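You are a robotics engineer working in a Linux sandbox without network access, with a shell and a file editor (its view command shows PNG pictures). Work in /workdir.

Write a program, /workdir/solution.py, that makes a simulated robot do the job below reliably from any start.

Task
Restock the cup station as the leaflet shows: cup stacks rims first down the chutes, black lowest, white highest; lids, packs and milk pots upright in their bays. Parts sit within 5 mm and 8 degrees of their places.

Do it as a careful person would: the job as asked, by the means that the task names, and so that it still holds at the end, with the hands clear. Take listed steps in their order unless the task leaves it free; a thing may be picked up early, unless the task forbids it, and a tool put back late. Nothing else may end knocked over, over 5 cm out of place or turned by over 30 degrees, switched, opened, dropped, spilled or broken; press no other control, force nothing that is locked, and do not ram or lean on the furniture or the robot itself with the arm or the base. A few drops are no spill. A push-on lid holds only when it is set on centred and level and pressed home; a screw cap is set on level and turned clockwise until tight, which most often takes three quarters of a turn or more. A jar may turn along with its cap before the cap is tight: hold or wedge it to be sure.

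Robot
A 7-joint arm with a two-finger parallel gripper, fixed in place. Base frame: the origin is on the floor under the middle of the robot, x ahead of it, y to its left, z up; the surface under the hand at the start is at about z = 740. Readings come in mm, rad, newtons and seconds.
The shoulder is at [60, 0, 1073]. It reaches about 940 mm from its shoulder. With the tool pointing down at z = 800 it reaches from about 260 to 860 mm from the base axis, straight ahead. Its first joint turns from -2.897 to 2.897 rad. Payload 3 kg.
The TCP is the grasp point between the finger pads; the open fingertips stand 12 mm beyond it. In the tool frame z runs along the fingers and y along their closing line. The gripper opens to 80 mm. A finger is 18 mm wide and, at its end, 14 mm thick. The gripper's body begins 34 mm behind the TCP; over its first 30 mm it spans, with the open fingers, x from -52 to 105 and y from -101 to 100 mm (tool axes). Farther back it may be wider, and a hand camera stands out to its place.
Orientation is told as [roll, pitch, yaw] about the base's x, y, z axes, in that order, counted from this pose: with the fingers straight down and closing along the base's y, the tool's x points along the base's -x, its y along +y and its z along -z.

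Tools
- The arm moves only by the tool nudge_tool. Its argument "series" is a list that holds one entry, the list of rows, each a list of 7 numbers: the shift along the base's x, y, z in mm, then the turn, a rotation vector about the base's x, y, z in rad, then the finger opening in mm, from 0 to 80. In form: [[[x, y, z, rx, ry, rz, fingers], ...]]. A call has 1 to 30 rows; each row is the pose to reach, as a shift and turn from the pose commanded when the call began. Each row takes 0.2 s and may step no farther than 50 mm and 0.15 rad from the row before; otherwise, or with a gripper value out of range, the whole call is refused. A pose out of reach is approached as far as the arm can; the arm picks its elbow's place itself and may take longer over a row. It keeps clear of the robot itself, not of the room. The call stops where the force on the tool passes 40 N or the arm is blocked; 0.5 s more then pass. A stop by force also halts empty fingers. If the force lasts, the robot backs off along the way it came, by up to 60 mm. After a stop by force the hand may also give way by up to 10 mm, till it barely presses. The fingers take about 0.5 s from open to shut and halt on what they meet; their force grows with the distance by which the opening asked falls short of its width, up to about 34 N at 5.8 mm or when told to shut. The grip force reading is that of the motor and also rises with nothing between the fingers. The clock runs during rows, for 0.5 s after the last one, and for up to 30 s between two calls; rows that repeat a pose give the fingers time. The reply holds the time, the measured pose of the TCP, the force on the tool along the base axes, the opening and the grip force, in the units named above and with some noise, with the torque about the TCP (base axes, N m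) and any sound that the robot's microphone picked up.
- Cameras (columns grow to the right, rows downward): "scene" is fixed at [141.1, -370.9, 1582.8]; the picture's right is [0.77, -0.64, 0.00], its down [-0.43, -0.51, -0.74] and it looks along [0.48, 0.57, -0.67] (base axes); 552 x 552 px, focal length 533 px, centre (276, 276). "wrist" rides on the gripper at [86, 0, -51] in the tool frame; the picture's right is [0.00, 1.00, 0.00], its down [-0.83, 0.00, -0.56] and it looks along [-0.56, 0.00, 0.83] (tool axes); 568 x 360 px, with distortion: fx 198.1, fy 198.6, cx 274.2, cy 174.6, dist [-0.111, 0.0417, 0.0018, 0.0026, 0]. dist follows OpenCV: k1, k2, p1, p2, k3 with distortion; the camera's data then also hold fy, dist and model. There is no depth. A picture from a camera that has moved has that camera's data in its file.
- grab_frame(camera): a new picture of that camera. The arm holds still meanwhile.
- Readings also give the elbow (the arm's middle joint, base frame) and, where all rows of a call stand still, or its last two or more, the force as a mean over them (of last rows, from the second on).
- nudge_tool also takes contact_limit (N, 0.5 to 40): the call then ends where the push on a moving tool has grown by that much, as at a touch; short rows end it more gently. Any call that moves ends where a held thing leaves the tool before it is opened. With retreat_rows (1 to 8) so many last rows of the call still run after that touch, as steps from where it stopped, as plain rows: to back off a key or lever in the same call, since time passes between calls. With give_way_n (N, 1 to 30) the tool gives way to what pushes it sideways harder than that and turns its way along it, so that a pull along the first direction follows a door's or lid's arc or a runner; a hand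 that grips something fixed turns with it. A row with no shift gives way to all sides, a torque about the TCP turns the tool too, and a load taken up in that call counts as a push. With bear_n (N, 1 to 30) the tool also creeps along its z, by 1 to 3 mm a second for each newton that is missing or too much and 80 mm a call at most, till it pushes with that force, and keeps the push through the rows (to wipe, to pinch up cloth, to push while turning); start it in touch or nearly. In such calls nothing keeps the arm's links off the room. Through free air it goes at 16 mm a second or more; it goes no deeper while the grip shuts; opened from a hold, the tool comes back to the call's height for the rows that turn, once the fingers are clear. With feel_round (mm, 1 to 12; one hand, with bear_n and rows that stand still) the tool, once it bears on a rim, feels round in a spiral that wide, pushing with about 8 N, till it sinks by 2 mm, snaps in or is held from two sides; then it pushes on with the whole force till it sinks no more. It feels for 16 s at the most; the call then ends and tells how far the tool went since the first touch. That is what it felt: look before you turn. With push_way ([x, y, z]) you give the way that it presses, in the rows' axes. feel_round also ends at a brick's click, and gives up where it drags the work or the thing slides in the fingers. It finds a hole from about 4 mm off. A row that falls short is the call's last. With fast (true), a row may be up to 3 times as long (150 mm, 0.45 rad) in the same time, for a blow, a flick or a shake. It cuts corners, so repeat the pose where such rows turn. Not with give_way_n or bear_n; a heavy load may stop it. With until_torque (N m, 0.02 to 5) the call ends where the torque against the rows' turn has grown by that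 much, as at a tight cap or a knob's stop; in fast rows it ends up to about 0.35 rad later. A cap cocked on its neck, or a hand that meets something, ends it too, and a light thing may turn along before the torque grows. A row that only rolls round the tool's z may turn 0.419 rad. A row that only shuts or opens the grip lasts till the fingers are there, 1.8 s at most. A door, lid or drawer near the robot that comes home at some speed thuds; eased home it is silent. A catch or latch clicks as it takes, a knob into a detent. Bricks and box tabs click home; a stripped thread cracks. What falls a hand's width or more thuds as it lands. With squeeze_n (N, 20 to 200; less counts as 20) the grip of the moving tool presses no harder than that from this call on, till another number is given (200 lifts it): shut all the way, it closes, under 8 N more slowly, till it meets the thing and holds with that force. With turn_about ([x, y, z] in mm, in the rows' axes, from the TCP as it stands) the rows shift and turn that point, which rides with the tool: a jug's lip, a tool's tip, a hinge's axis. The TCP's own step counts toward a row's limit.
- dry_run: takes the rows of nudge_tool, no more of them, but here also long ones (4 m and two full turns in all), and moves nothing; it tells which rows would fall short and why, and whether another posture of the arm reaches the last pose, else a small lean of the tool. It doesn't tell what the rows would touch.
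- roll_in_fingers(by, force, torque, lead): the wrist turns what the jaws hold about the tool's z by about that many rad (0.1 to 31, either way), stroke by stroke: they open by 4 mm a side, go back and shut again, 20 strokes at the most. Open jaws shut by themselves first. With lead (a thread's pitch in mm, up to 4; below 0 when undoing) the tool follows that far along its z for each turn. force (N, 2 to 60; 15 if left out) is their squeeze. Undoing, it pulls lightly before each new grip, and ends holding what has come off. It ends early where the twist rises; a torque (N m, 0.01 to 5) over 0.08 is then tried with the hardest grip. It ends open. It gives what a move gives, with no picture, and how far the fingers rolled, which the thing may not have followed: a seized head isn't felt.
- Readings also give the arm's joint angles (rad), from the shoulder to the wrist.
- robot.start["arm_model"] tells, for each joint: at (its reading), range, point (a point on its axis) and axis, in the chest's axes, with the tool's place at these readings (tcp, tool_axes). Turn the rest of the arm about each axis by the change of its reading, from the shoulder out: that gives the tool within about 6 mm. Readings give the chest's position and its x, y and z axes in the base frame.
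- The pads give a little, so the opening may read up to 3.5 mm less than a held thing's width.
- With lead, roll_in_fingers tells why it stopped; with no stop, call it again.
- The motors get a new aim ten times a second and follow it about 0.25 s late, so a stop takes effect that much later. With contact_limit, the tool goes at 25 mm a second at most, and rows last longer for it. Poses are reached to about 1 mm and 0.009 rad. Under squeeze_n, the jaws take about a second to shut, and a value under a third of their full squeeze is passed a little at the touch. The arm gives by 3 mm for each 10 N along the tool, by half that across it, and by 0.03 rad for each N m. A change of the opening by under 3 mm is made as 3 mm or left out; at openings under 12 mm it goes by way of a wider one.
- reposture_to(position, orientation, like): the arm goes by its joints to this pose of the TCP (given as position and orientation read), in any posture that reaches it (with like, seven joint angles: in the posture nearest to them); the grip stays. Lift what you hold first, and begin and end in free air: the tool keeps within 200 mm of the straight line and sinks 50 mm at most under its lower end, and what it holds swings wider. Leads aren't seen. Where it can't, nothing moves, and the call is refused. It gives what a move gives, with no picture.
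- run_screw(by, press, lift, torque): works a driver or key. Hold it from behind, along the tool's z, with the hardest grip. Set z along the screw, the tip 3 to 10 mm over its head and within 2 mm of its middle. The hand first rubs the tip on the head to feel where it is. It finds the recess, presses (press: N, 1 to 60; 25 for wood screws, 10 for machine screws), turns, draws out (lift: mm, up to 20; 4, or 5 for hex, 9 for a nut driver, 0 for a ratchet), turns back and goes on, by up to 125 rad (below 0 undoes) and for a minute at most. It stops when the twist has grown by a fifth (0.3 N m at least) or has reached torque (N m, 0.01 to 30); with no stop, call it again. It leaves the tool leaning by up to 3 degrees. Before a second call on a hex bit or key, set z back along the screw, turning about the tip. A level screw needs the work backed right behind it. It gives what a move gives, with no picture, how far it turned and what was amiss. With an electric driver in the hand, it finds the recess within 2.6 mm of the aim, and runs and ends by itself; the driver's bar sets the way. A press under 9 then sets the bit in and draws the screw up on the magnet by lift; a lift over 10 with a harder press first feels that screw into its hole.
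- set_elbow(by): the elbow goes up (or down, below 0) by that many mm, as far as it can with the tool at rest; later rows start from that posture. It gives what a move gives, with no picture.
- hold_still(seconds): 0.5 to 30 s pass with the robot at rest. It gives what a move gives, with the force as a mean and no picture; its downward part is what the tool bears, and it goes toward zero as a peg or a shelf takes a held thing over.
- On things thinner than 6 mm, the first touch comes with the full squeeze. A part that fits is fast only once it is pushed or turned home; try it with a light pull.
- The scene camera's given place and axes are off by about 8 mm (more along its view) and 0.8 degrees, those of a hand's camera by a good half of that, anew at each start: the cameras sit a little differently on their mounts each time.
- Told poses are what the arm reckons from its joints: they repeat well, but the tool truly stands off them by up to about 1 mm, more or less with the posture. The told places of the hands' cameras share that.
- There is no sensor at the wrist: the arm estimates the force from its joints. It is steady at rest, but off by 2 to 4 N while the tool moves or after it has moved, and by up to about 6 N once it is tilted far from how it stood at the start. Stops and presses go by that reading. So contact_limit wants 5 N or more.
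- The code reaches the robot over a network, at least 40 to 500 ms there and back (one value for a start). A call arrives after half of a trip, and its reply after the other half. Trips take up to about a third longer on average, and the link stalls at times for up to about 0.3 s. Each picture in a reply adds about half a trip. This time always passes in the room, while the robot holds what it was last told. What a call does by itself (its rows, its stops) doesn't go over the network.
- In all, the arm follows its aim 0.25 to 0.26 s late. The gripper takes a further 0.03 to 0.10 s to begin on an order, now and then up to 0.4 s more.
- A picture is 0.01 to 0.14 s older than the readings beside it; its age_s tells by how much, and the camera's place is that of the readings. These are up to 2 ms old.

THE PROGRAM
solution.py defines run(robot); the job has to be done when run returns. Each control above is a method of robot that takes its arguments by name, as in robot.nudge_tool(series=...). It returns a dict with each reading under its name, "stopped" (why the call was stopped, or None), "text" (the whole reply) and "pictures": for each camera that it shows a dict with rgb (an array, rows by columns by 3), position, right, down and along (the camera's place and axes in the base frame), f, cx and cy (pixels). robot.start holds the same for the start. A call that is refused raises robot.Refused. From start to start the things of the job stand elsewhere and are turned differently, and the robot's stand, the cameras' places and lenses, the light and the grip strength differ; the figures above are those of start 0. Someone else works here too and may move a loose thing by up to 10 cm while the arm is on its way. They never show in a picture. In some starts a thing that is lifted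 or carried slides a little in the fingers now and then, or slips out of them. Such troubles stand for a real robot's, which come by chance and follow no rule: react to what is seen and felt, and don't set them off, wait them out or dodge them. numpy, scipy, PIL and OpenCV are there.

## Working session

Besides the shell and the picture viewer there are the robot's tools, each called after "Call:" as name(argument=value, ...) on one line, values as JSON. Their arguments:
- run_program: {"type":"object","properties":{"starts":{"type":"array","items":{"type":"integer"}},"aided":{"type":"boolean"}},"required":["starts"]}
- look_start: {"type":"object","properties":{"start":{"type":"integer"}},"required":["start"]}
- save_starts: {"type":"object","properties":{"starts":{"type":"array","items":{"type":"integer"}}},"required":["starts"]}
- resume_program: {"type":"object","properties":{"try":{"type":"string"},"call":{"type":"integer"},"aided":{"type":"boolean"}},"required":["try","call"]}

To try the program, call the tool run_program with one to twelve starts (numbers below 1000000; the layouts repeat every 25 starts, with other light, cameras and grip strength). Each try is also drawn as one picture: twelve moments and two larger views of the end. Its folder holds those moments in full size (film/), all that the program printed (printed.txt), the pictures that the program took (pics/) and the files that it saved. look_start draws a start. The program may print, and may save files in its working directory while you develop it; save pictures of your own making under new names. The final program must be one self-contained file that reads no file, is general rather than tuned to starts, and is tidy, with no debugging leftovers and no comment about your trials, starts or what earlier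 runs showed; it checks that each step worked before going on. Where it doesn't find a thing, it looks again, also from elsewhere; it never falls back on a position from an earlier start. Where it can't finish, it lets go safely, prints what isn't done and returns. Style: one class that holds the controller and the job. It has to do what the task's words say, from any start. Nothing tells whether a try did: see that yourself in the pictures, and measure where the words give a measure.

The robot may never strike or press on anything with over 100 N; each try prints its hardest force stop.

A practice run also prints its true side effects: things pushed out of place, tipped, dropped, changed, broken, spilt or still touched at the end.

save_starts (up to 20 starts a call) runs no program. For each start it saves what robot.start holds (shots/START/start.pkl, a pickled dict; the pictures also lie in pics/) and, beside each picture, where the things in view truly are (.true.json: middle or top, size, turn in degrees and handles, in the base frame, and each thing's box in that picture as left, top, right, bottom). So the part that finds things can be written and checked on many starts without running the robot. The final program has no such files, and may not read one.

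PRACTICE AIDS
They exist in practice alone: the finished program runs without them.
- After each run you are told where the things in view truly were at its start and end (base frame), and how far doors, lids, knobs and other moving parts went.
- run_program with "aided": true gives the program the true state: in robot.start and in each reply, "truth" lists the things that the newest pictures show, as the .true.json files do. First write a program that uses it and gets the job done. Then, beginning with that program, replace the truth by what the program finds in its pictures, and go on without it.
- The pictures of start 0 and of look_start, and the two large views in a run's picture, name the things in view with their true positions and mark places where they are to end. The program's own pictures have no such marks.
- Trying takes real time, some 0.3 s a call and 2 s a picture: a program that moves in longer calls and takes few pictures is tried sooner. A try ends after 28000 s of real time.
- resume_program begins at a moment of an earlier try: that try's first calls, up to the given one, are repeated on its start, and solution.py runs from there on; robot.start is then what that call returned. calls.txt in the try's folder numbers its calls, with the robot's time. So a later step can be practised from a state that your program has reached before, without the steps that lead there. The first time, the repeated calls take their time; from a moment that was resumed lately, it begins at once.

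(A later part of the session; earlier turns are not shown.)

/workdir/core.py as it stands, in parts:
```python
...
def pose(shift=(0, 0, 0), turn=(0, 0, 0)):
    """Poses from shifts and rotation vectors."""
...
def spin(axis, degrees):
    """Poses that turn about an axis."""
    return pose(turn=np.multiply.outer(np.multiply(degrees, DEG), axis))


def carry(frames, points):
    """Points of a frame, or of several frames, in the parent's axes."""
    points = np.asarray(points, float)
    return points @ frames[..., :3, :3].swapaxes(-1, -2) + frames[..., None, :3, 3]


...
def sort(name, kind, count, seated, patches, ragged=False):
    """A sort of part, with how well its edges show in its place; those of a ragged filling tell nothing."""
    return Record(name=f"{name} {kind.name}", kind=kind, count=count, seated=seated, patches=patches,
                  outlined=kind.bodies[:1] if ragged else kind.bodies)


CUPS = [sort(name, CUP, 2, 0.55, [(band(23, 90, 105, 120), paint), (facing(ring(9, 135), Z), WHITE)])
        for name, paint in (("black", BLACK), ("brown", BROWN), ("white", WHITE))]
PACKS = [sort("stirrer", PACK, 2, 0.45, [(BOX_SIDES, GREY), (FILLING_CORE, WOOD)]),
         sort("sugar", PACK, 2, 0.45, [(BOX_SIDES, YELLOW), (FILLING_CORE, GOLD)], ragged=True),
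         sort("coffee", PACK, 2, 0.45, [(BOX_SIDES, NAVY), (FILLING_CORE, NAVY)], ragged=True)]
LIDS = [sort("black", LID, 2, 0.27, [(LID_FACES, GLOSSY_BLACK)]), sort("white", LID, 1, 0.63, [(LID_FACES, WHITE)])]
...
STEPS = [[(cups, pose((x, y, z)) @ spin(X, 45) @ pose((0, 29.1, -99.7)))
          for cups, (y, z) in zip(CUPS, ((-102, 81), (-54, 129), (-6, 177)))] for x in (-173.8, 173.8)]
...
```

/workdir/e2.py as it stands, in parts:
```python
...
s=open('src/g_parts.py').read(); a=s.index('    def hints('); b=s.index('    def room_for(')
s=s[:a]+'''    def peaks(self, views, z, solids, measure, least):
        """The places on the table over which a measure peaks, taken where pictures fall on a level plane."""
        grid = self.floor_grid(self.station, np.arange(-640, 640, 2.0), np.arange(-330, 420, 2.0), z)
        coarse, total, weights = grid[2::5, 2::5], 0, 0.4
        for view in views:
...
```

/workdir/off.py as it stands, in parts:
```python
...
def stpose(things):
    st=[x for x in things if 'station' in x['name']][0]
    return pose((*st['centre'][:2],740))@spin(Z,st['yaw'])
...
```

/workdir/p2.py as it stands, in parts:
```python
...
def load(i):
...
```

Call:
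run_program(starts=[420,421,422,423,424,425,426,427,428,429], aided=false)

```text
start 420: the program ran to its end; ended at 1089 s after 736 calls; force stops 0; side effects: none; picture: runs/044_start420/film.png
truly, at the start (base frame, mm): cup station middle [589.0, -229.0, 837.0], turned -137.0 degrees; black espresso cup stack middle [789.0, -42.0, 808.0], turned -121.0 degrees; brown espresso cup stack middle [961.0, -70.0, 808.0], turned -119.0 degrees; white espresso cup stack middle [811.0, 101.0, 808.0], turned -81.0 degrees; black espresso cup stack middle [928.0, -180.0, 808.0], turned -161.0 degrees; brown espresso cup stack middle [698.0, 44.0, 808.0], turned -127.0 degrees; white espresso cup stack middle [895.0, 27.0, 808.0], turned -132.0 degrees; black espresso lid stack middle [317.0, -452.0, 763.0], turned 137.0 degrees; white espresso lid stack middle [451.0, -106.0, 763.0], turned 40.0 degrees; black espresso lid stack middle [290.0, -311.0, 763.0], turned 37.0 degrees; stirrer pack middle [455.0, -485.0, 789.0], turned 112.0 degrees; stirrer pack middle [373.0, -614.0, 789.0], turned 21.0 degrees; sugar pack middle [354.0, -535.0, 789.0], turned 179.0 degrees; sugar pack middle [139.0, -441.0, 789.0], turned 175.0 degrees; coffee pack middle [504.0, -528.0, 789.0], turned -128.0 degrees; coffee pack middle [378.0, -401.0, 789.0], turned 81.0 degrees
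truly, at the end (base frame, mm): cup station middle [589.0, -229.0, 837.0], turned -137.0 degrees; black espresso cup stack middle [421.0, -306.0, 820.0], turned 119.0 degrees; brown espresso cup stack middle [454.0, -340.0, 868.0], turned 43.0 degrees; white espresso cup stack middle [740.0, -140.0, 915.0], turned -63.0 degrees; black espresso cup stack middle [678.0, -69.0, 821.0], turned -14.0 degrees; brown espresso cup stack middle [711.0, -102.0, 868.0], turned 177.0 degrees; white espresso cup stack middle [485.0, -375.0, 915.0], turned -89.0 degrees; black espresso lid stack middle [628.0, -166.0, 771.0], turned 151.0 degrees; white espresso lid stack middle [576.0, -214.0, 771.0], turned -164.0 degrees; black espresso lid stack middle [523.0, -263.0, 771.0], turned -112.0 degrees; stirrer pack middle [653.0, -221.0, 841.0], turned 43.0 degrees; stirrer pack middle [678.0, -199.0, 841.0], turned 43.0 degrees; sugar pack middle [603.0, -269.0, 841.0], turned -137.0 degrees; sugar pack middle [626.0, -246.0, 841.0], turned -137.0 degrees; coffee pack middle [551.0, -316.0, 841.0], turned 43.0 degrees; coffee pack middle [577.0, -292.0, 841.0], turned -137.0 degrees
the black lid stack is not in the fingers
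the station is restocked

start 421: the program ran to its end; ended at 1096 s after 811 calls; force stops 0; side effects: none; picture: runs/044_start421/film.png
truly, at the start (base frame, mm): cup station middle [507.0, 260.0, 837.0], turned -93.0 degrees; black espresso cup stack middle [485.0, 525.0, 808.0], turned -90.0 degrees; brown espresso cup stack middle [712.0, 547.0, 808.0], turned 126.0 degrees; white espresso cup stack middle [296.0, 589.0, 808.0], turned -159.0 degrees; black espresso cup stack middle [618.0, 550.0, 808.0], turned -101.0 degrees; brown espresso cup stack middle [404.0, 552.0, 808.0], turned -97.0 degrees; white espresso cup stack middle [480.0, 641.0, 808.0], turned -177.0 degrees; black espresso lid stack middle [322.0, -132.0, 763.0], turned -124.0 degrees; white espresso lid stack middle [399.0, -35.0, 763.0], turned -77.0 degrees; black espresso lid stack middle [305.0, -32.0, 763.0], turned -100.0 degrees; stirrer pack middle [526.0, -85.0, 789.0], turned 172.0 degrees; stirrer pack middle [521.0, -171.0, 789.0], turned -102.0 degrees; sugar pack middle [430.0, -125.0, 789.0], turned 121.0 degrees; sugar pack middle [622.0, -21.0, 789.0], turned -48.0 degrees; coffee pack middle [583.0, -100.0, 789.0], turned -33.0 degrees; coffee pack middle [692.0, -29.0, 789.0], turned -99.0 degrees
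truly, at the end (base frame, mm): cup station middle [507.0, 260.0, 837.0], turned -93.0 degrees; black espresso cup stack middle [459.0, 435.0, 821.0], turned -155.0 degrees; brown espresso cup stack middle [487.0, 87.0, 869.0], turned -32.0 degrees; white espresso cup stack middle [535.0, 86.0, 915.0], turned 109.0 degrees; black espresso cup stack middle [440.0, 87.0, 820.0], turned 163.0 degrees; brown espresso cup stack middle [506.0, 434.0, 868.0], turned -167.0 degrees; white espresso cup stack middle [554.0, 431.0, 915.0], turned -135.0 degrees; black espresso lid stack middle [490.0, 332.0, 771.0], turned 144.0 degrees; white espresso lid stack middle [487.0, 259.0, 771.0], turned 160.0 degrees; black espresso lid stack middle [483.0, 189.0, 771.0], turned 23.0 degrees; stirrer pack middle [550.0, 344.0, 841.0], turned -93.0 degrees; stirrer pack middle [548.0, 308.0, 841.0], turned -93.0 degrees; sugar pack middle [545.0, 274.0, 841.0], turned 87.0 degrees; sugar pack middle [544.0, 239.0, 841.0], turned -93.0 degrees; coffee pack middle [541.0, 172.0, 841.0], turned 88.0 degrees; coffee pack middle [541.0, 206.0, 841.0], turned 87.0 degrees
the station is not quite where it was
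the fingers met something on the way to the black lid stack
the station is restocked

start 422: the program ran to its end; ended at 1217 s after 832 calls; force stops 0; side effects: none; picture: runs/044_start422/film.png
truly, at the start (base frame, mm): cup station middle [524.0, 200.0, 837.0], turned -90.0 degrees; black espresso cup stack middle [567.0, 477.0, 808.0], turned -83.0 degrees; brown espresso cup stack middle [712.0, 577.0, 808.0], turned 86.0 degrees; white espresso cup stack middle [355.0, 553.0, 808.0], turned -76.0 degrees; black espresso cup stack middle [693.0, 470.0, 808.0], turned 42.0 degrees; brown espresso cup stack middle [444.0, 478.0, 808.0], turned -80.0 degrees; white espresso cup stack middle [604.0, 558.0, 808.0], turned -104.0 degrees; black espresso lid stack middle [392.0, -217.0, 763.0], turned -49.0 degrees; white espresso lid stack middle [349.0, 203.0, 763.0], turned 104.0 degrees; black espresso lid stack middle [323.0, -115.0, 763.0], turned 97.0 degrees; stirrer pack middle [659.0, -75.0, 789.0], turned -58.0 degrees; stirrer pack middle [557.0, -292.0, 789.0], turned 178.0 degrees; sugar pack middle [723.0, -77.0, 789.0], turned 21.0 degrees; sugar pack middle [409.0, -71.0, 789.0], turned 108.0 degrees; coffee pack middle [768.0, -247.0, 789.0], turned 69.0 degrees; coffee pack middle [521.0, -214.0, 789.0], turned -122.0 degrees
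truly, at the end (base frame, mm): cup station middle [524.0, 200.0, 837.0], turned -90.0 degrees; black espresso cup stack middle [467.0, 373.0, 821.0], turned -179.0 degrees; brown espresso cup stack middle [514.0, 25.0, 868.0], turned 164.0 degrees; white espresso cup stack middle [562.0, 374.0, 915.0], turned -56.0 degrees; black espresso cup stack middle [467.0, 26.0, 821.0], turned -85.0 degrees; brown espresso cup stack middle [514.0, 374.0, 868.0], turned 168.0 degrees; white espresso cup stack middle [561.0, 24.0, 915.0], turned -80.0 degrees; black espresso lid stack middle [504.0, 271.0, 771.0], turned -162.0 degrees; white espresso lid stack middle [504.0, 200.0, 771.0], turned -100.0 degrees; black espresso lid stack middle [504.0, 129.0, 771.0], turned 126.0 degrees; stirrer pack middle [563.0, 251.0, 841.0], turned -90.0 degrees; stirrer pack middle [561.0, 287.0, 841.0], turned -90.0 degrees; sugar pack middle [561.0, 183.0, 841.0], turned 90.0 degrees; sugar pack middle [562.0, 217.0, 841.0], turned 90.0 degrees; coffee pack middle [561.0, 148.0, 841.0], turned 90.0 degrees; coffee pack middle [562.0, 114.0, 841.0], turned -90.0 degrees
the arm does not take the planned posture
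the arm does not take the planned posture
the brown cup stack has slid in the fingers
the coffee pack slipped out of the fingers
the sugar pack slipped out of the fingers
the sugar pack met something on its way down
the black lid stack is not seen where it was
the black lid stack slipped out of the fingers
the station is restocked

start 423: the program ran to its end; ended at 1177 s after 743 calls; force stops 0; side effects: none; picture: runs/044_start423/film.png
truly, at the start (base frame, mm): cup station middle [502.0, 211.0, 837.0], turned -86.0 degrees; black espresso cup stack middle [479.0, 487.0, 808.0], turned -94.0 degrees; brown espresso cup stack middle [578.0, 646.0, 808.0], turned -127.0 degrees; white espresso cup stack middle [320.0, 560.0, 808.0], turned -12.0 degrees; black espresso cup stack middle [577.0, 500.0, 808.0], turned 28.0 degrees; brown espresso cup stack middle [377.0, 481.0, 808.0], turned -86.0 degrees; white espresso cup stack middle [415.0, 605.0, 808.0], turned -119.0 degrees; black espresso lid stack middle [384.0, -156.0, 763.0], turned -75.0 degrees; white espresso lid stack middle [397.0, -55.0, 763.0], turned -88.0 degrees; black espresso lid stack middle [285.0, -100.0, 763.0], turned -87.0 degrees; stirrer pack middle [302.0, -179.0, 789.0], turned -32.0 degrees; stirrer pack middle [658.0, -146.0, 789.0], turned 180.0 degrees; sugar pack middle [589.0, -55.0, 789.0], turned 140.0 degrees; sugar pack middle [486.0, -86.0, 789.0], turned -36.0 degrees; coffee pack middle [396.0, -263.0, 789.0], turned 136.0 degrees; coffee pack middle [498.0, -155.0, 789.0], turned 67.0 degrees
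truly, at the end (base frame, mm): cup station middle [502.0, 211.0, 837.0], turned -86.0 degrees; black espresso cup stack middle [456.0, 34.0, 820.0], turned 166.0 degrees; brown espresso cup stack middle [504.0, 38.0, 868.0], turned -64.0 degrees; white espresso cup stack middle [551.0, 39.0, 915.0], turned -78.0 degrees; black espresso cup stack middle [434.0, 382.0, 820.0], turned -63.0 degrees; brown espresso cup stack middle [481.0, 386.0, 868.0], turned 162.0 degrees; white espresso cup stack middle [528.0, 387.0, 917.0], turned -86.0 degrees; black espresso lid stack middle [478.0, 281.0, 771.0], turned 163.0 degrees; white espresso lid stack middle [483.0, 210.0, 771.0], turned 179.0 degrees; black espresso lid stack middle [486.0, 140.0, 771.0], turned 73.0 degrees; stirrer pack middle [536.0, 266.0, 841.0], turned 94.0 degrees; stirrer pack middle [535.0, 300.0, 841.0], turned -86.0 degrees; sugar pack middle [542.0, 196.0, 841.0], turned 94.0 degrees; sugar pack middle [539.0, 230.0, 841.0], turned 94.0 degrees; coffee pack middle [546.0, 128.0, 841.0], turned -86.0 degrees; coffee pack middle [543.0, 163.0, 841.0], turned 93.0 degrees
the milk pot is not seen where it was
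the station is restocked

start 424: the program ran to its end; ended at 1306 s after 890 calls; force stops 0; side effects: none; picture: runs/044_start424/film.png
truly, at the start (base frame, mm): cup station middle [498.0, 292.0, 837.0], turned -48.0 degrees; black espresso cup stack middle [327.0, 508.0, 808.0], turned -40.0 degrees; brown espresso cup stack middle [328.0, 662.0, 808.0], turned -50.0 degrees; white espresso cup stack middle [146.0, 525.0, 808.0], turned -176.0 degrees; black espresso cup stack middle [512.0, 691.0, 808.0], turned -35.0 degrees; brown espresso cup stack middle [228.0, 402.0, 808.0], turned -62.0 degrees; white espresso cup stack middle [251.0, 619.0, 808.0], turned 37.0 degrees; black espresso lid stack middle [750.0, -94.0, 763.0], turned 102.0 degrees; white espresso lid stack middle [697.0, 57.0, 763.0], turned -44.0 degrees; black espresso lid stack middle [646.0, -160.0, 763.0], turned -50.0 degrees; stirrer pack middle [525.0, 17.0, 789.0], turned 8.0 degrees; stirrer pack middle [790.0, 144.0, 789.0], turned -17.0 degrees; sugar pack middle [747.0, 282.0, 789.0], turned 20.0 degrees; sugar pack middle [814.0, 37.0, 789.0], turned -170.0 degrees; coffee pack middle [832.0, 208.0, 789.0], turned -133.0 degrees; coffee pack middle [892.0, 78.0, 789.0], turned 100.0 degrees
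truly, at the end (base frame, mm): cup station middle [497.0, 291.0, 837.0], turned -48.0 degrees; black espresso cup stack middle [337.0, 383.0, 820.0], turned -74.0 degrees; brown espresso cup stack middle [606.0, 153.0, 868.0], turned -95.0 degrees; white espresso cup stack middle [410.0, 444.0, 915.0], turned 140.0 degrees; black espresso cup stack middle [569.0, 123.0, 820.0], turned 178.0 degrees; brown espresso cup stack middle [374.0, 414.0, 868.0], turned -74.0 degrees; white espresso cup stack middle [639.0, 187.0, 915.0], turned -56.0 degrees; black espresso lid stack middle [530.0, 225.0, 771.0], turned 96.0 degrees; white espresso lid stack middle [481.0, 277.0, 771.0], turned 171.0 degrees; black espresso lid stack middle [434.0, 330.0, 771.0], turned -14.0 degrees; stirrer pack middle [490.0, 356.0, 841.0], turned 132.0 degrees; stirrer pack middle [468.0, 379.0, 841.0], turned -48.0 degrees; sugar pack middle [536.0, 302.0, 841.0], turned -48.0 degrees; sugar pack middle [513.0, 328.0, 841.0], turned -48.0 degrees; coffee pack middle [582.0, 251.0, 841.0], turned 132.0 degrees; coffee pack middle [559.0, 278.0, 841.0], turned 131.0 degrees
the fingers met something on the way to the sugar pack
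the fingers met something on the way to the sugar pack
the fingers met something on the way to the sugar pack
the station is restocked

start 425: the program ran to its end; ended at 1266 s after 789 calls; force stops 0; side effects: none; picture: runs/044_start425/film.png
truly, at the start (base frame, mm): cup station middle [562.0, 295.0, 837.0], turned -90.0 degrees; black espresso cup stack middle [595.0, 575.0, 808.0], turned -99.0 degrees; brown espresso cup stack middle [680.0, 666.0, 808.0], turned -77.0 degrees; white espresso cup stack middle [415.0, 667.0, 808.0], turned 77.0 degrees; black espresso cup stack middle [717.0, 583.0, 808.0], turned 82.0 degrees; brown espresso cup stack middle [393.0, 444.0, 808.0], turned -60.0 degrees; white espresso cup stack middle [593.0, 699.0, 808.0], turned -90.0 degrees; black espresso lid stack middle [573.0, -76.0, 763.0], turned -31.0 degrees; white espresso lid stack middle [472.0, 15.0, 763.0], turned -101.0 degrees; black espresso lid stack middle [375.0, 83.0, 763.0], turned -112.0 degrees; stirrer pack middle [656.0, 6.0, 789.0], turned -145.0 degrees; stirrer pack middle [559.0, 15.0, 789.0], turned -136.0 degrees; sugar pack middle [788.0, -10.0, 789.0], turned -32.0 degrees; sugar pack middle [720.0, -90.0, 789.0], turned -39.0 degrees; coffee pack middle [715.0, -198.0, 789.0], turned -161.0 degrees; coffee pack middle [730.0, 170.0, 790.0], turned 42.0 degrees
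truly, at the end (base frame, mm): cup station middle [562.0, 295.0, 837.0], turned -90.0 degrees; black espresso cup stack middle [504.0, 121.0, 821.0], turned 136.0 degrees; brown espresso cup stack middle [552.0, 121.0, 868.0], turned 92.0 degrees; white espresso cup stack middle [598.0, 469.0, 915.0], turned 98.0 degrees; black espresso cup stack middle [504.0, 467.0, 821.0], turned -95.0 degrees; brown espresso cup stack middle [551.0, 470.0, 868.0], turned 164.0 degrees; white espresso cup stack middle [599.0, 119.0, 916.0], turned 45.0 degrees; black espresso lid stack middle [542.0, 366.0, 771.0], turned 11.0 degrees; white espresso lid stack middle [542.0, 295.0, 771.0], turned 150.0 degrees; black espresso lid stack middle [542.0, 224.0, 771.0], turned -88.0 degrees; stirrer pack middle [600.0, 347.0, 841.0], turned -89.0 degrees; stirrer pack middle [599.0, 383.0, 841.0], turned -90.0 degrees; sugar pack middle [599.0, 278.0, 841.0], turned -90.0 degrees; sugar pack middle [601.0, 313.0, 841.0], turned -90.0 degrees; coffee pack middle [599.0, 209.0, 841.0], turned -90.0 degrees; coffee pack middle [599.0, 243.0, 841.0], turned 90.0 degrees
the fingers met something on the way to the black cup stack
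the coffee pack slipped out of the fingers
the station is restocked

start 426: the program ran to its end; ended at 1042 s after 774 calls; force stops 0; side effects: none; picture: runs/044_start426/film.png
truly, at the start (base frame, mm): cup station middle [531.0, 269.0, 837.0], turned -91.0 degrees; black espresso cup stack middle [521.0, 533.0, 808.0], turned -104.0 degrees; brown espresso cup stack middle [647.0, 612.0, 808.0], turned 133.0 degrees; white espresso cup stack middle [331.0, 647.0, 808.0], turned -102.0 degrees; black espresso cup stack middle [494.0, 707.0, 808.0], turned 44.0 degrees; brown espresso cup stack middle [396.0, 543.0, 808.0], turned -105.0 degrees; white espresso cup stack middle [541.0, 618.0, 808.0], turned -88.0 degrees; black espresso lid stack middle [363.0, -140.0, 763.0], turned -98.0 degrees; white espresso lid stack middle [380.0, -22.0, 763.0], turned -91.0 degrees; black espresso lid stack middle [299.0, -53.0, 763.0], turned -94.0 degrees; stirrer pack middle [540.0, -25.0, 789.0], turned -104.0 degrees; stirrer pack middle [558.0, -110.0, 789.0], turned 20.0 degrees; sugar pack middle [458.0, -81.0, 789.0], turned 55.0 degrees; sugar pack middle [456.0, -7.0, 789.0], turned -18.0 degrees; coffee pack middle [411.0, -248.0, 789.0], turned -51.0 degrees; coffee pack middle [531.0, -219.0, 789.0], turned -55.0 degrees
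truly, at the end (base frame, mm): cup station middle [531.0, 269.0, 837.0], turned -91.0 degrees; black espresso cup stack middle [470.0, 97.0, 820.0], turned 164.0 degrees; brown espresso cup stack middle [518.0, 96.0, 868.0], turned -137.0 degrees; white espresso cup stack middle [571.0, 441.0, 916.0], turned -83.0 degrees; black espresso cup stack middle [476.0, 444.0, 820.0], turned -117.0 degrees; brown espresso cup stack middle [524.0, 441.0, 868.0], turned 141.0 degrees; white espresso cup stack middle [565.0, 93.0, 915.0], turned -71.0 degrees; black espresso lid stack middle [512.0, 340.0, 771.0], turned 153.0 degrees; white espresso lid stack middle [510.0, 270.0, 771.0], turned 153.0 degrees; black espresso lid stack middle [510.0, 199.0, 771.0], turned 2.0 degrees; stirrer pack middle [570.0, 355.0, 841.0], turned -91.0 degrees; stirrer pack middle [569.0, 320.0, 841.0], turned 89.0 degrees; sugar pack middle [570.0, 285.0, 841.0], turned 89.0 degrees; sugar pack middle [569.0, 251.0, 841.0], turned 90.0 degrees; coffee pack middle [568.0, 215.0, 841.0], turned 89.0 degrees; coffee pack middle [567.0, 182.0, 841.0], turned 89.0 degrees
the station is restocked

start 427: the program ran to its end; ended at 1019 s after 738 calls; force stops 0; side effects: none; picture: runs/044_start427/film.png
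truly, at the start (base frame, mm): cup station middle [506.0, -186.0, 837.0], turned -136.0 degrees; black espresso cup stack middle [726.0, 42.0, 808.0], turned -138.0 degrees; brown espresso cup stack middle [851.0, 53.0, 808.0], turned 21.0 degrees; white espresso cup stack middle [680.0, 188.0, 808.0], turned 122.0 degrees; black espresso cup stack middle [768.0, -78.0, 808.0], turned 135.0 degrees; brown espresso cup stack middle [540.0, 113.0, 808.0], turned -71.0 degrees; white espresso cup stack middle [759.0, 117.0, 808.0], turned -138.0 degrees; black espresso lid stack middle [119.0, -427.0, 763.0], turned 20.0 degrees; white espresso lid stack middle [136.0, -297.0, 763.0], turned -34.0 degrees; black espresso lid stack middle [245.0, -189.0, 763.0], turned 12.0 degrees; stirrer pack middle [399.0, -51.0, 789.0], turned -140.0 degrees; stirrer pack middle [166.0, -564.0, 789.0], turned -173.0 degrees; sugar pack middle [351.0, -491.0, 789.0], turned 126.0 degrees; sugar pack middle [191.0, -363.0, 789.0], turned -111.0 degrees; coffee pack middle [468.0, -514.0, 789.0], turned -120.0 degrees; coffee pack middle [439.0, -591.0, 789.0], turned 78.0 degrees
truly, at the end (base frame, mm): cup station middle [506.0, -186.0, 837.0], turned -136.0 degrees; black espresso cup stack middle [343.0, -264.0, 820.0], turned 89.0 degrees; brown espresso cup stack middle [376.0, -298.0, 868.0], turned -131.0 degrees; white espresso cup stack middle [406.0, -334.0, 915.0], turned 52.0 degrees; black espresso cup stack middle [591.0, -25.0, 820.0], turned 36.0 degrees; brown espresso cup stack middle [626.0, -56.0, 868.0], turned -163.0 degrees; white espresso cup stack middle [659.0, -90.0, 915.0], turned -111.0 degrees; black espresso lid stack middle [544.0, -122.0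, 771.0], turned 40.0 degrees; white espresso lid stack middle [492.0, -171.0, 771.0], turned -170.0 degrees; black espresso lid stack middle [442.0, -221.0, 771.0], turned -71.0 degrees; stirrer pack middle [570.0, -178.0, 841.0], turned -136.0 degrees; stirrer pack middle [596.0, -153.0, 841.0], turned -136.0 degrees; sugar pack middle [545.0, -202.0, 841.0], turned -136.0 degrees; sugar pack middle [520.0, -226.0, 841.0], turned -136.0 degrees; coffee pack middle [495.0, -249.0, 841.0], turned -136.0 degrees; coffee pack middle [471.0, -274.0, 841.0], turned -135.0 degrees
the station is restocked

start 428: the program ran to its end; ended at 1311 s after 753 calls; force stops 0; side effects: none; picture: runs/044_start428/film.png
truly, at the start (base frame, mm): cup station middle [538.0, 243.0, 837.0], turned -88.0 degrees; black espresso cup stack middle [527.0, 521.0, 808.0], turned -93.0 degrees; brown espresso cup stack middle [632.0, 655.0, 808.0], turned -170.0 degrees; white espresso cup stack middle [436.0, 666.0, 808.0], turned -60.0 degrees; black espresso cup stack middle [722.0, 534.0, 808.0], turned -144.0 degrees; brown espresso cup stack middle [442.0, 519.0, 808.0], turned -91.0 degrees; white espresso cup stack middle [624.0, 567.0, 808.0], turned -70.0 degrees; black espresso lid stack middle [364.0, -163.0, 763.0], turned 48.0 degrees; white espresso lid stack middle [454.0, -43.0, 763.0], turned -96.0 degrees; black espresso lid stack middle [359.0, 52.0, 763.0], turned 174.0 degrees; stirrer pack middle [636.0, -86.0, 789.0], turned -144.0 degrees; stirrer pack middle [478.0, -127.0, 789.0], turned -54.0 degrees; sugar pack middle [542.0, -243.0, 789.0], turned -85.0 degrees; sugar pack middle [558.0, -112.0, 789.0], turned 71.0 degrees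; coffee pack middle [653.0, -11.0, 789.0], turned -137.0 degrees; coffee pack middle [552.0, -52.0, 789.0], turned 92.0 degrees
truly, at the end (base frame, mm): cup station middle [538.0, 243.0, 837.0], turned -88.0 degrees; black espresso cup stack middle [475.0, 415.0, 821.0], turned 117.0 degrees; brown espresso cup stack middle [533.0, 67.0, 868.0], turned 22.0 degrees; white espresso cup stack middle [570.0, 420.0, 915.0], turned -42.0 degrees; black espresso cup stack middle [486.0, 70.0, 821.0], turned -17.0 degrees; brown espresso cup stack middle [523.0, 419.0, 868.0], turned 177.0 degrees; white espresso cup stack middle [580.0, 68.0, 915.0], turned 139.0 degrees; black espresso lid stack middle [515.0, 313.0, 771.0], turned -70.0 degrees; white espresso lid stack middle [518.0, 243.0, 771.0], turned 158.0 degrees; black espresso lid stack middle [520.0, 171.0, 771.0], turned 164.0 degrees; stirrer pack middle [573.0, 332.0, 841.0], turned -88.0 degrees; stirrer pack middle [574.0, 296.0, 841.0], turned -88.0 degrees; sugar pack middle [576.0, 262.0, 841.0], turned -88.0 degrees; sugar pack middle [577.0, 228.0, 841.0], turned 92.0 degrees; coffee pack middle [576.0, 194.0, 841.0], turned 92.0 degrees; coffee pack middle [579.0, 157.0, 841.0], turned -88.0 degrees
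the station is restocked

start 429: the program ran to its end; ended at 1165 s after 821 calls; force stops 0; side effects: none; picture: runs/044_start429/film.png
truly, at the start (base frame, mm): cup station middle [588.0, 260.0, 837.0], turned -90.0 degrees; black espresso cup stack middle [607.0, 525.0, 808.0], turned -68.0 degrees; brown espresso cup stack middle [666.0, 678.0, 808.0], turned -91.0 degrees; white espresso cup stack middle [461.0, 633.0, 808.0], turned 158.0 degrees; black espresso cup stack middle [693.0, 554.0, 808.0], turned 172.0 degrees; brown espresso cup stack middle [517.0, 532.0, 808.0], turned -83.0 degrees; white espresso cup stack middle [565.0, 627.0, 808.0], turned -119.0 degrees; black espresso lid stack middle [497.0, -143.0, 763.0], turned 104.0 degrees; white espresso lid stack middle [407.0, 136.0, 763.0], turned -80.0 degrees; black espresso lid stack middle [414.0, 35.0, 763.0], turned -123.0 degrees; stirrer pack middle [435.0, 311.0, 789.0], turned 108.0 degrees; stirrer pack middle [752.0, -122.0, 789.0], turned -25.0 degrees; sugar pack middle [736.0, 73.0, 789.0], turned 173.0 degrees; sugar pack middle [604.0, -148.0, 789.0], turned 55.0 degrees; coffee pack middle [653.0, -50.0, 789.0], turned 63.0 degrees; coffee pack middle [722.0, 13.0, 789.0], turned -71.0 degrees
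truly, at the end (base frame, mm): cup station middle [587.0, 260.0, 837.0], turned -90.0 degrees; black espresso cup stack middle [530.0, 433.0, 820.0], turned 136.0 degrees; brown espresso cup stack middle [576.0, 85.0, 868.0], turned 43.0 degrees; white espresso cup stack middle [625.0, 435.0, 915.0], turned -165.0 degrees; black espresso cup stack middle [528.0, 87.0, 820.0], turned -16.0 degrees; brown espresso cup stack middle [578.0, 431.0, 868.0], turned 164.0 degrees; white espresso cup stack middle [623.0, 86.0, 915.0], turned -82.0 degrees; black espresso lid stack middle [568.0, 332.0, 771.0], turned 177.0 degrees; white espresso lid stack middle [567.0, 261.0, 771.0], turned 4.0 degrees; black espresso lid stack middle [567.0, 189.0, 771.0], turned -128.0 degrees; stirrer pack middle [625.0, 345.0, 841.0], turned 90.0 degrees; stirrer pack middle [625.0, 311.0, 841.0], turned 90.0 degrees; sugar pack middle [625.0, 243.0, 841.0], turned -90.0 degrees; sugar pack middle [625.0, 277.0, 841.0], turned 90.0 degrees; coffee pack middle [624.0, 174.0, 841.0], turned -90.0 degrees; coffee pack middle [624.0, 207.0, 841.0], turned -90.0 degrees
the station is restocked
```

```bash
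cd /workdir; cmp solution.py final_v3.py && cmp solution.py runs/044_start420/solution.py && echo same; python endpics.py 044; cp v/a.png v/pots044.png; cat endpics.py; ls runs/044_start420
```

```text
same
import sys,glob,numpy as np
from PIL import Image
ims=[]
for d in sorted(glob.glob(f'runs/{sys.argv[1]}_start*')):
    f=sorted(glob.glob(d+'/pics/*_wrist.png'),key=lambda f:int(f.split('/')[-1].split('_')[0]))[-1]
    im=Image.open(f).convert('RGB').crop((110,70,440,270)).rotate(180).resize((495,300),Image.BICUBIC); a=np.array(im,float); ims.append((255*(a/a.max())**.7).astype(np.uint8))
ims+=[0*ims[0]]*(-len(ims)%3)
Image.fromarray(np.vstack([np.hstack(ims[i:i+3]) for i in range(0,len(ims),3)])).save('v/a.png')
calls.txt
film
film.png
pics
printed.txt
solution.py
```

View /workdir/v/pots044.png

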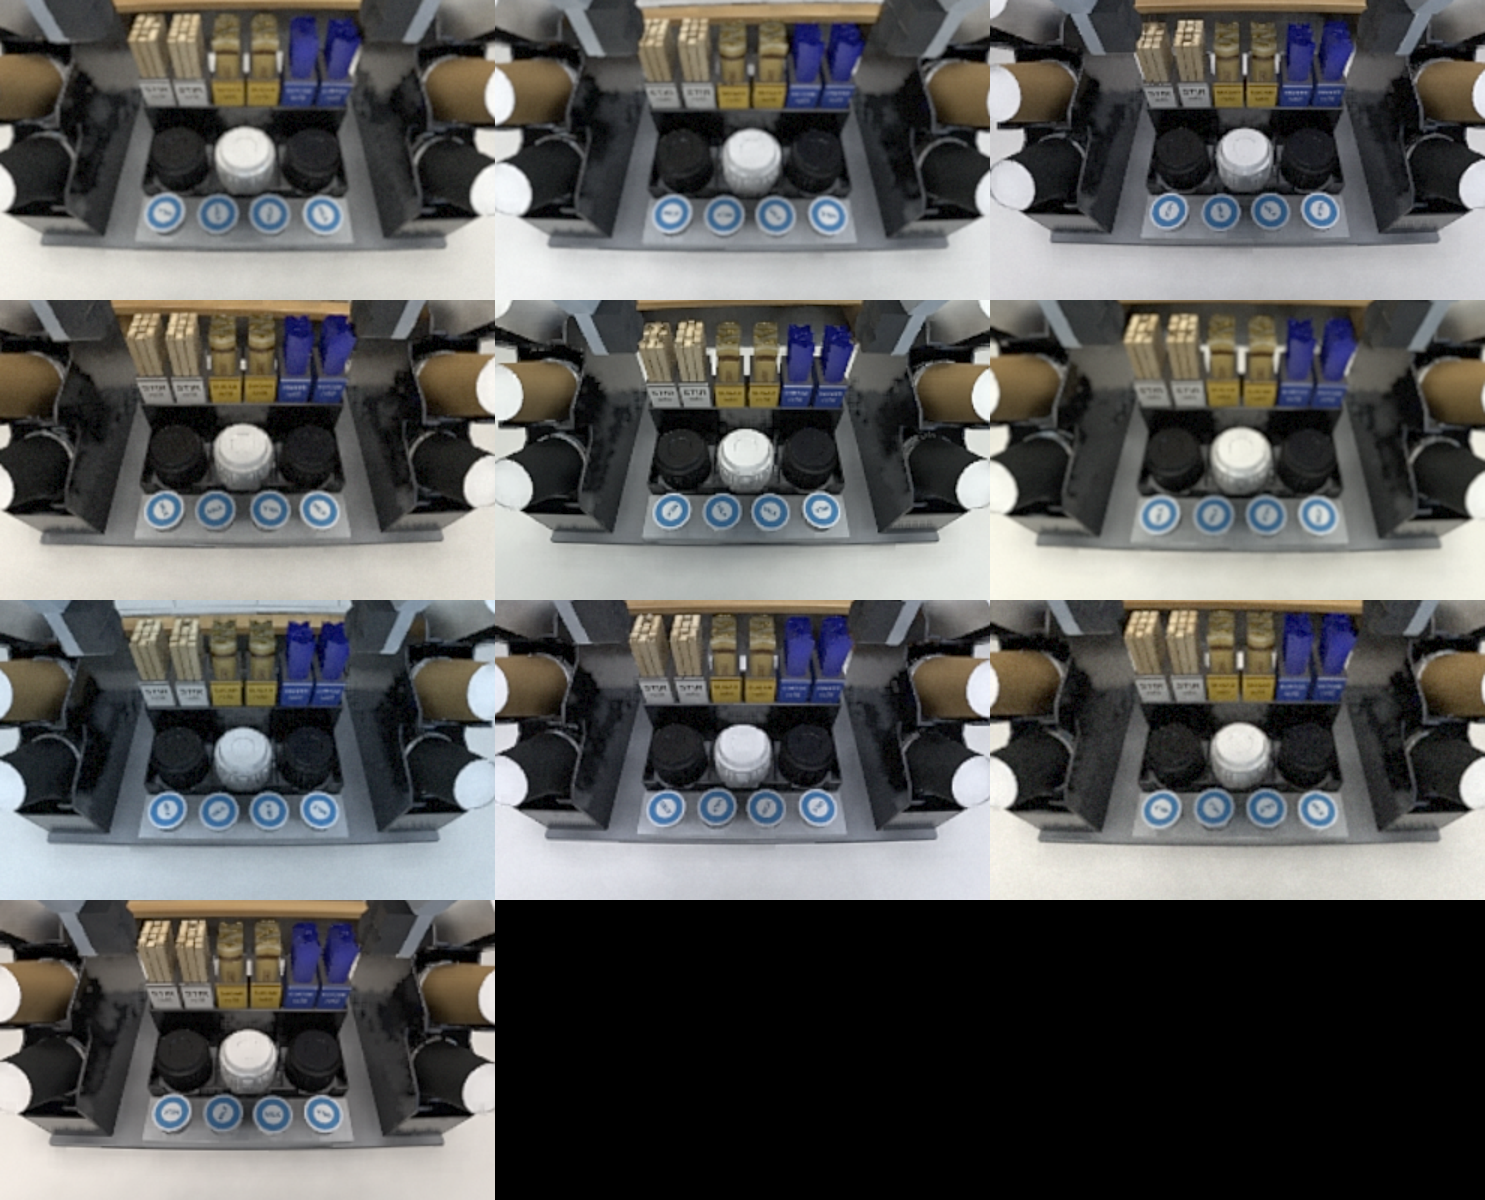

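```bash
cd /workdir; cat > c5.py <<'E'
from core import *
T={420:"589 -229 -137|421 -306 820 454 -340 868 740 -140 915 678 -69 821 711 -102 868 485 -375 915 628 -166 771 576 -214 771 523 -263 771 653 -221 841 678 -199 841 603 -269 841 626 -246 841 551 -316 841 577 -292 841",
421:"507 260 -93|459 435 821 487 87 869 535 86 915 440 87 820 506 434 868 554 431 915 490 332 771 487 259 771 483 189 771 550 344 841 548 308 841 545 274 841 544 239 841 541 172 841 541 206 841",
422:"524 200 -90|467 373 821 514 25 868 562 374 915 467 26 821 514 374 868 561 24 915 504 271 771 504 200 771 504 129 771 563 251 841 561 287 841 561 183 841 562 217 841 561 148 841 562 114 841",
423:"502 211 -86|456 34 820 504 38 868 551 39 915 434 382 820 481 386 868 528 387 917 478 281 771 483 210 771 486 140 771 536 266 841 535 300 841 542 196 841 539 230 841 546 128 841 543 163 841",
424:"497 291 -48|337 383 820 606 153 868 410 444 915 569 123 820 374 414 868 639 187 915 530 225 771 481 277 771 434 330 771 490 356 841 468 379 841 536 302 841 513 328 841 582 251 841 559 278 841",
425:"562 295 -90|504 121 821 552 121 868 598 469 915 504 467 821 551 470 868 599 119 916 542 366 771 542 295 771 542 224 771 600 347 841 599 383 841 599 278 841 601 313 841 599 209 841 599 243 841",
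426:"531 269 -91|470 97 820 518 96 868 571 441 916 476 444 820 524 441 868 565 93 915 512 340 771 510 270 771 510 199 771 570 355 841 569 320 841 570 285 841 569 251 841 568 215 841 567 182 841",
427:"506 -186 -136|343 -264 820 376 -298 868 406 -334 915 591 -25 820 626 -56 868 659 -90 915 544 -122 771 492 -171 771 442 -221 771 570 -178 841 596 -153 841 545 -202 841 520 -226 841 495 -249 841 471 -274 841",
428:"538 243 -88|475 415 821 533 67 868 570 420 915 486 70 821 523 419 868 580 68 915 515 313 771 518 243 771 520 171 771 573 332 841 574 296 841 576 262 841 577 228 841 576 194 841 579 157 841",
429:"587 260 -90|530 433 820 576 85 868 625 435 915 528 87 820 578 431 868 623 86 915 568 332 771 567 261 771 567 189 771 625 345 841 625 311 841 625 243 841 625 277 841 624 174 841 624 207 841"}
sorts=CUPS*2+[LIDS[0],LIDS[1],LIDS[0]]+[p for p in PACKS for _ in (0,1)]
for n,t in T.items():
    a,b=t.split('|'); x,y,yaw=map(float,a.split()); P=carry(inv(pose((x,y,740))@spin(Z,yaw)),np.array(b.split(),float).reshape(-1,3))
    d=np.array([min(norm(p-carry(seat,[Z*s.kind.height/2])[0]) for so,seat in sum(STEPS,[]) if so is s) for p,s in zip(P,sorts)])
    print(n,'cups %.1f lids %.1f packs %.1f'%(d[:6].max(),d[6:9].max(),d[9:].max()))
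E
python c5.py; grep -c "" solution.py; grep -n -i "open(\|pickle\|truth\|debug\|TODO\|json\|sleep" solution.py; grep -n "print(" solution.py; cat runs/044_start*/printed.txt | sort | uniq -c | sort -rn
```

```text
420 cups 3.2 lids 3.9 packs 2.4
421 cups 3.1 lids 3.7 packs 2.6
422 cups 2.8 lids 3.2 packs 2.7
423 cups 3.5 lids 4.3 packs 2.7
424 cups 2.4 lids 3.6 packs 2.2
425 cups 2.8 lids 3.2 packs 2.7
426 cups 2.3 lids 3.2 packs 2.3
427 cups 3.1 lids 3.9 packs 2.7
428 cups 3.5 lids 2.9 packs 2.2
429 cups 3.5 lids 4.6 packs 2.0
2078
2055:        print(text)
     10 the station is restocked
      3 the fingers met something on the way to the sugar pack
      2 the coffee pack slipped out of the fingers
      2 the arm does not take the planned posture
      1 the sugar pack slipped out of the fingers
      1 the sugar pack met something on its way down
      1 the station is not quite where it was
      1 the milk pot is not seen where it was
      1 the fingers met something on the way to the black lid stack
      1 the fingers met something on the way to the black cup stack
      1 the brown cup stack has slid in the fingers
      1 the black lid stack slipped out of the fingers
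      1 the black lid stack is not seen where it was
      1 the black lid stack is not in the fingers
```

```bash
cd /workdir; cat >> c5.py <<'E'
np.set_printoptions(precision=1,suppress=True)
T.update({410:"568 193 -89|548 264 771 545 192 771 549 122 771",411:"506 369 -44|440 403 771 492 355 771 543 305 771",412:"441 371 -45|377 407 771 427 356 771 478 306 771",413:"490 402 -43|424 437 771 476 387 771 527 339 771",415:"454 461 -53|396 505 771 439 448 771 481 393 771",416:"461 407 -44|396 442 771 445 392 771 498 343 771",417:"462 375 -44|397 410 771 449 360 771 498 311 771",418:"473 151 -91|454 223 771 453 152 771 453 83 771",419:"459 451 -42|394 483 771 446 437 771 498 389 771"})
R=[]
for n,t in T.items():
    a,b=t.split('|'); x,y,yaw=map(float,a.split()); P=carry(inv(pose((x,y,740))@spin(Z,yaw)),np.array(b.split(),float).reshape(-1,3))
    P=P[np.abs(P[:,2]-31)<1]; R.append(P[np.argsort(P[:,0]),:2])
R=np.array(R); print('mean',R.mean(0).tolist()); print('sd',R.std(0)); print('black span',np.sort(R[:,2,0]-R[:,0,0]))
E
python c5.py | tail -6; python - <<'E'
import json
d=json.load(open('/workdir/shots/414/pics/000_scene.true.json')); print(d.keys()); print([ (t['name'],list(t.keys())) for t in d['things']][:2]); print([t for t in d['things'] if 'station' in t['name'] or 'lid' in t['name']][:2]); print({k:v for k,v in d.items() if k!='things'})
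E
python - <<'E'
import pickle,glob,numpy as np
from off import *
R=[]
for f in sorted(glob.glob('runs/0*/log.pkl')):
    try: d=pickle.load(open(f,'rb'))
    except Exception: continue
    for e in d['log'][::-1][:3]:
        t=e.get('truth')
        if not t: continue
        t=t['things'] if isinstance(t,dict) else t
        if not any('station' in x['name'] for x in t): continue
        S=inv(stpose(t)); L=[carry(S,[x['centre']])[0] for x in t if 'lid' in x['name'] and abs(x['centre'][2]-771)<1]
        R+=L; break
R=np.array(R); print(len(R))
if len(R):
    for m in (R[:,0]<-30,abs(R[:,0])<30,R[:,0]>30): print(m.sum(),R[m].mean(0),R[m].min(0),R[m].max(0))
E
```

```text
mean [[-71.11552856458555, -19.923336973562698], [-0.034012794497324104, -20.31765222451288], [70.74549197655284, -20.064978520815917]]
sd [[0.6 0.6]
 [0.8 0.9]
 [0.8 0.5]]
black span [140.  140.2 140.6 141.  141.2 141.4 142.  142.  142.  142.1 142.1 142.1
 142.2 142.2 142.3 142.8 142.9 143.  143.2]
dict_keys(['time_s', 'things'])
[('cup station', ['name', 'centre', 'size', 'yaw', 'tilt', 'foot_top_z', 'box']), ('black espresso cup stack', ['name', 'centre', 'size', 'yaw', 'tilt', 'foot_top_z', 'box'])]
[{'name': 'cup station', 'centre': [474.0, 250.0, 837.0], 'size': [420.0, 222.0, 194.0], 'yaw': -90.0, 'tilt': 0, 'foot_top_z': [740.0, 934.0], 'box': [192, 191, 419, 428]}, {'name': 'black espresso lid stack', 'centre': [323.0, -165.0, 763.0], 'size': [61.0, 61.0, 46.0], 'yaw': -165.0, 'tilt': 0, 'foot_top_z': [740.0, 785.0], 'box': [474, 227, 506, 260]}]
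{'time_s': 0.0}
118
42 [-70.34 -23.4   31.  ] [ -72.55 -143.55   31.  ] [-44.04 -19.    31.  ]
38 [  0.05 -21.77  31.  ] [ -1.9 -25.   31. ] [  2. -20.  31.]
38 [ 70.85 -20.63  31.  ] [ 68.36 -24.    31.  ] [ 72.12 -19.28  31.  ]
```

View /workdir/runs/044_start429/film.png

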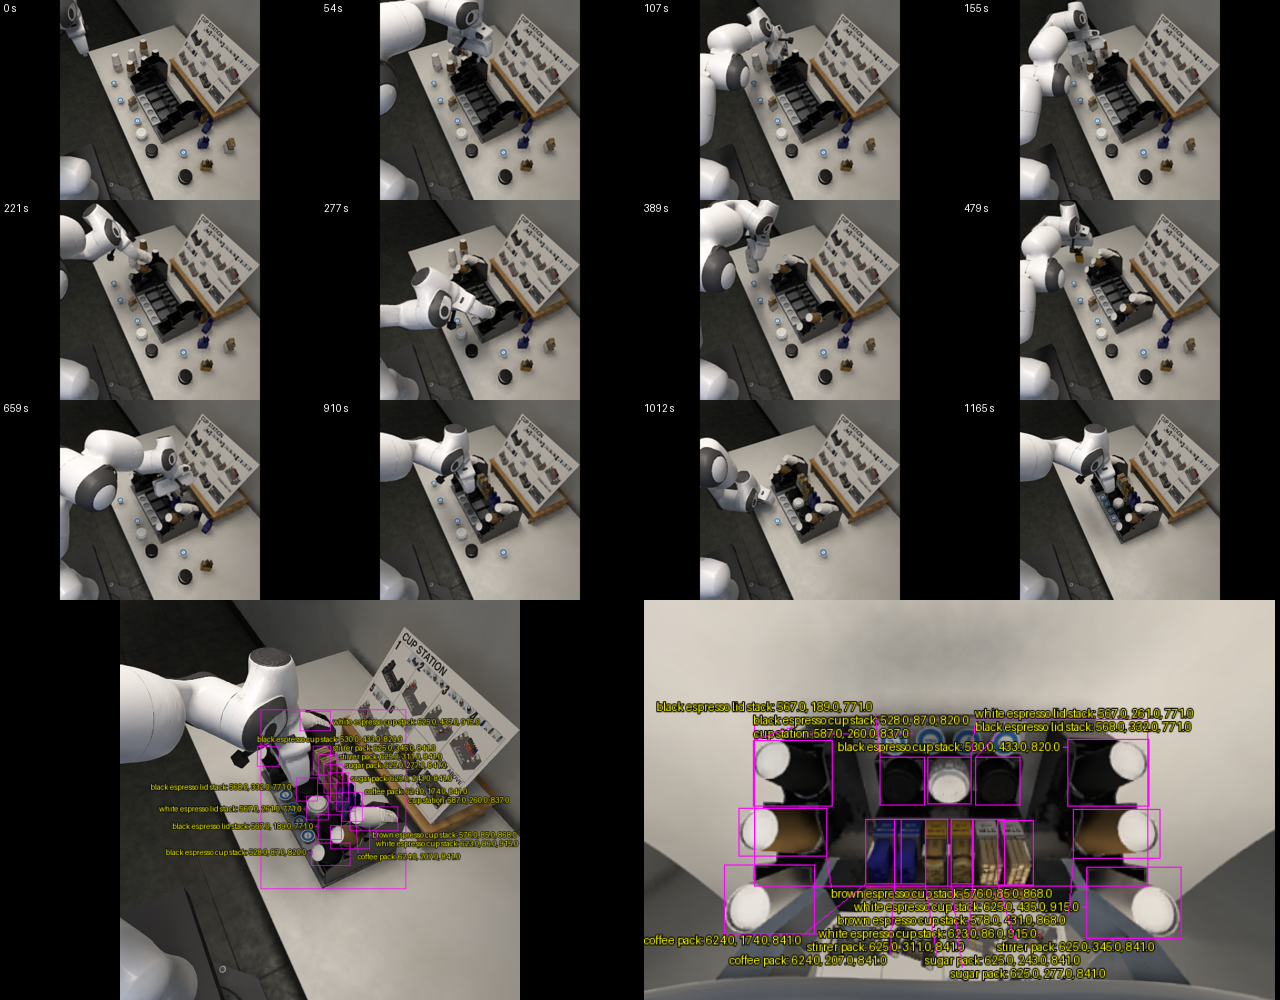

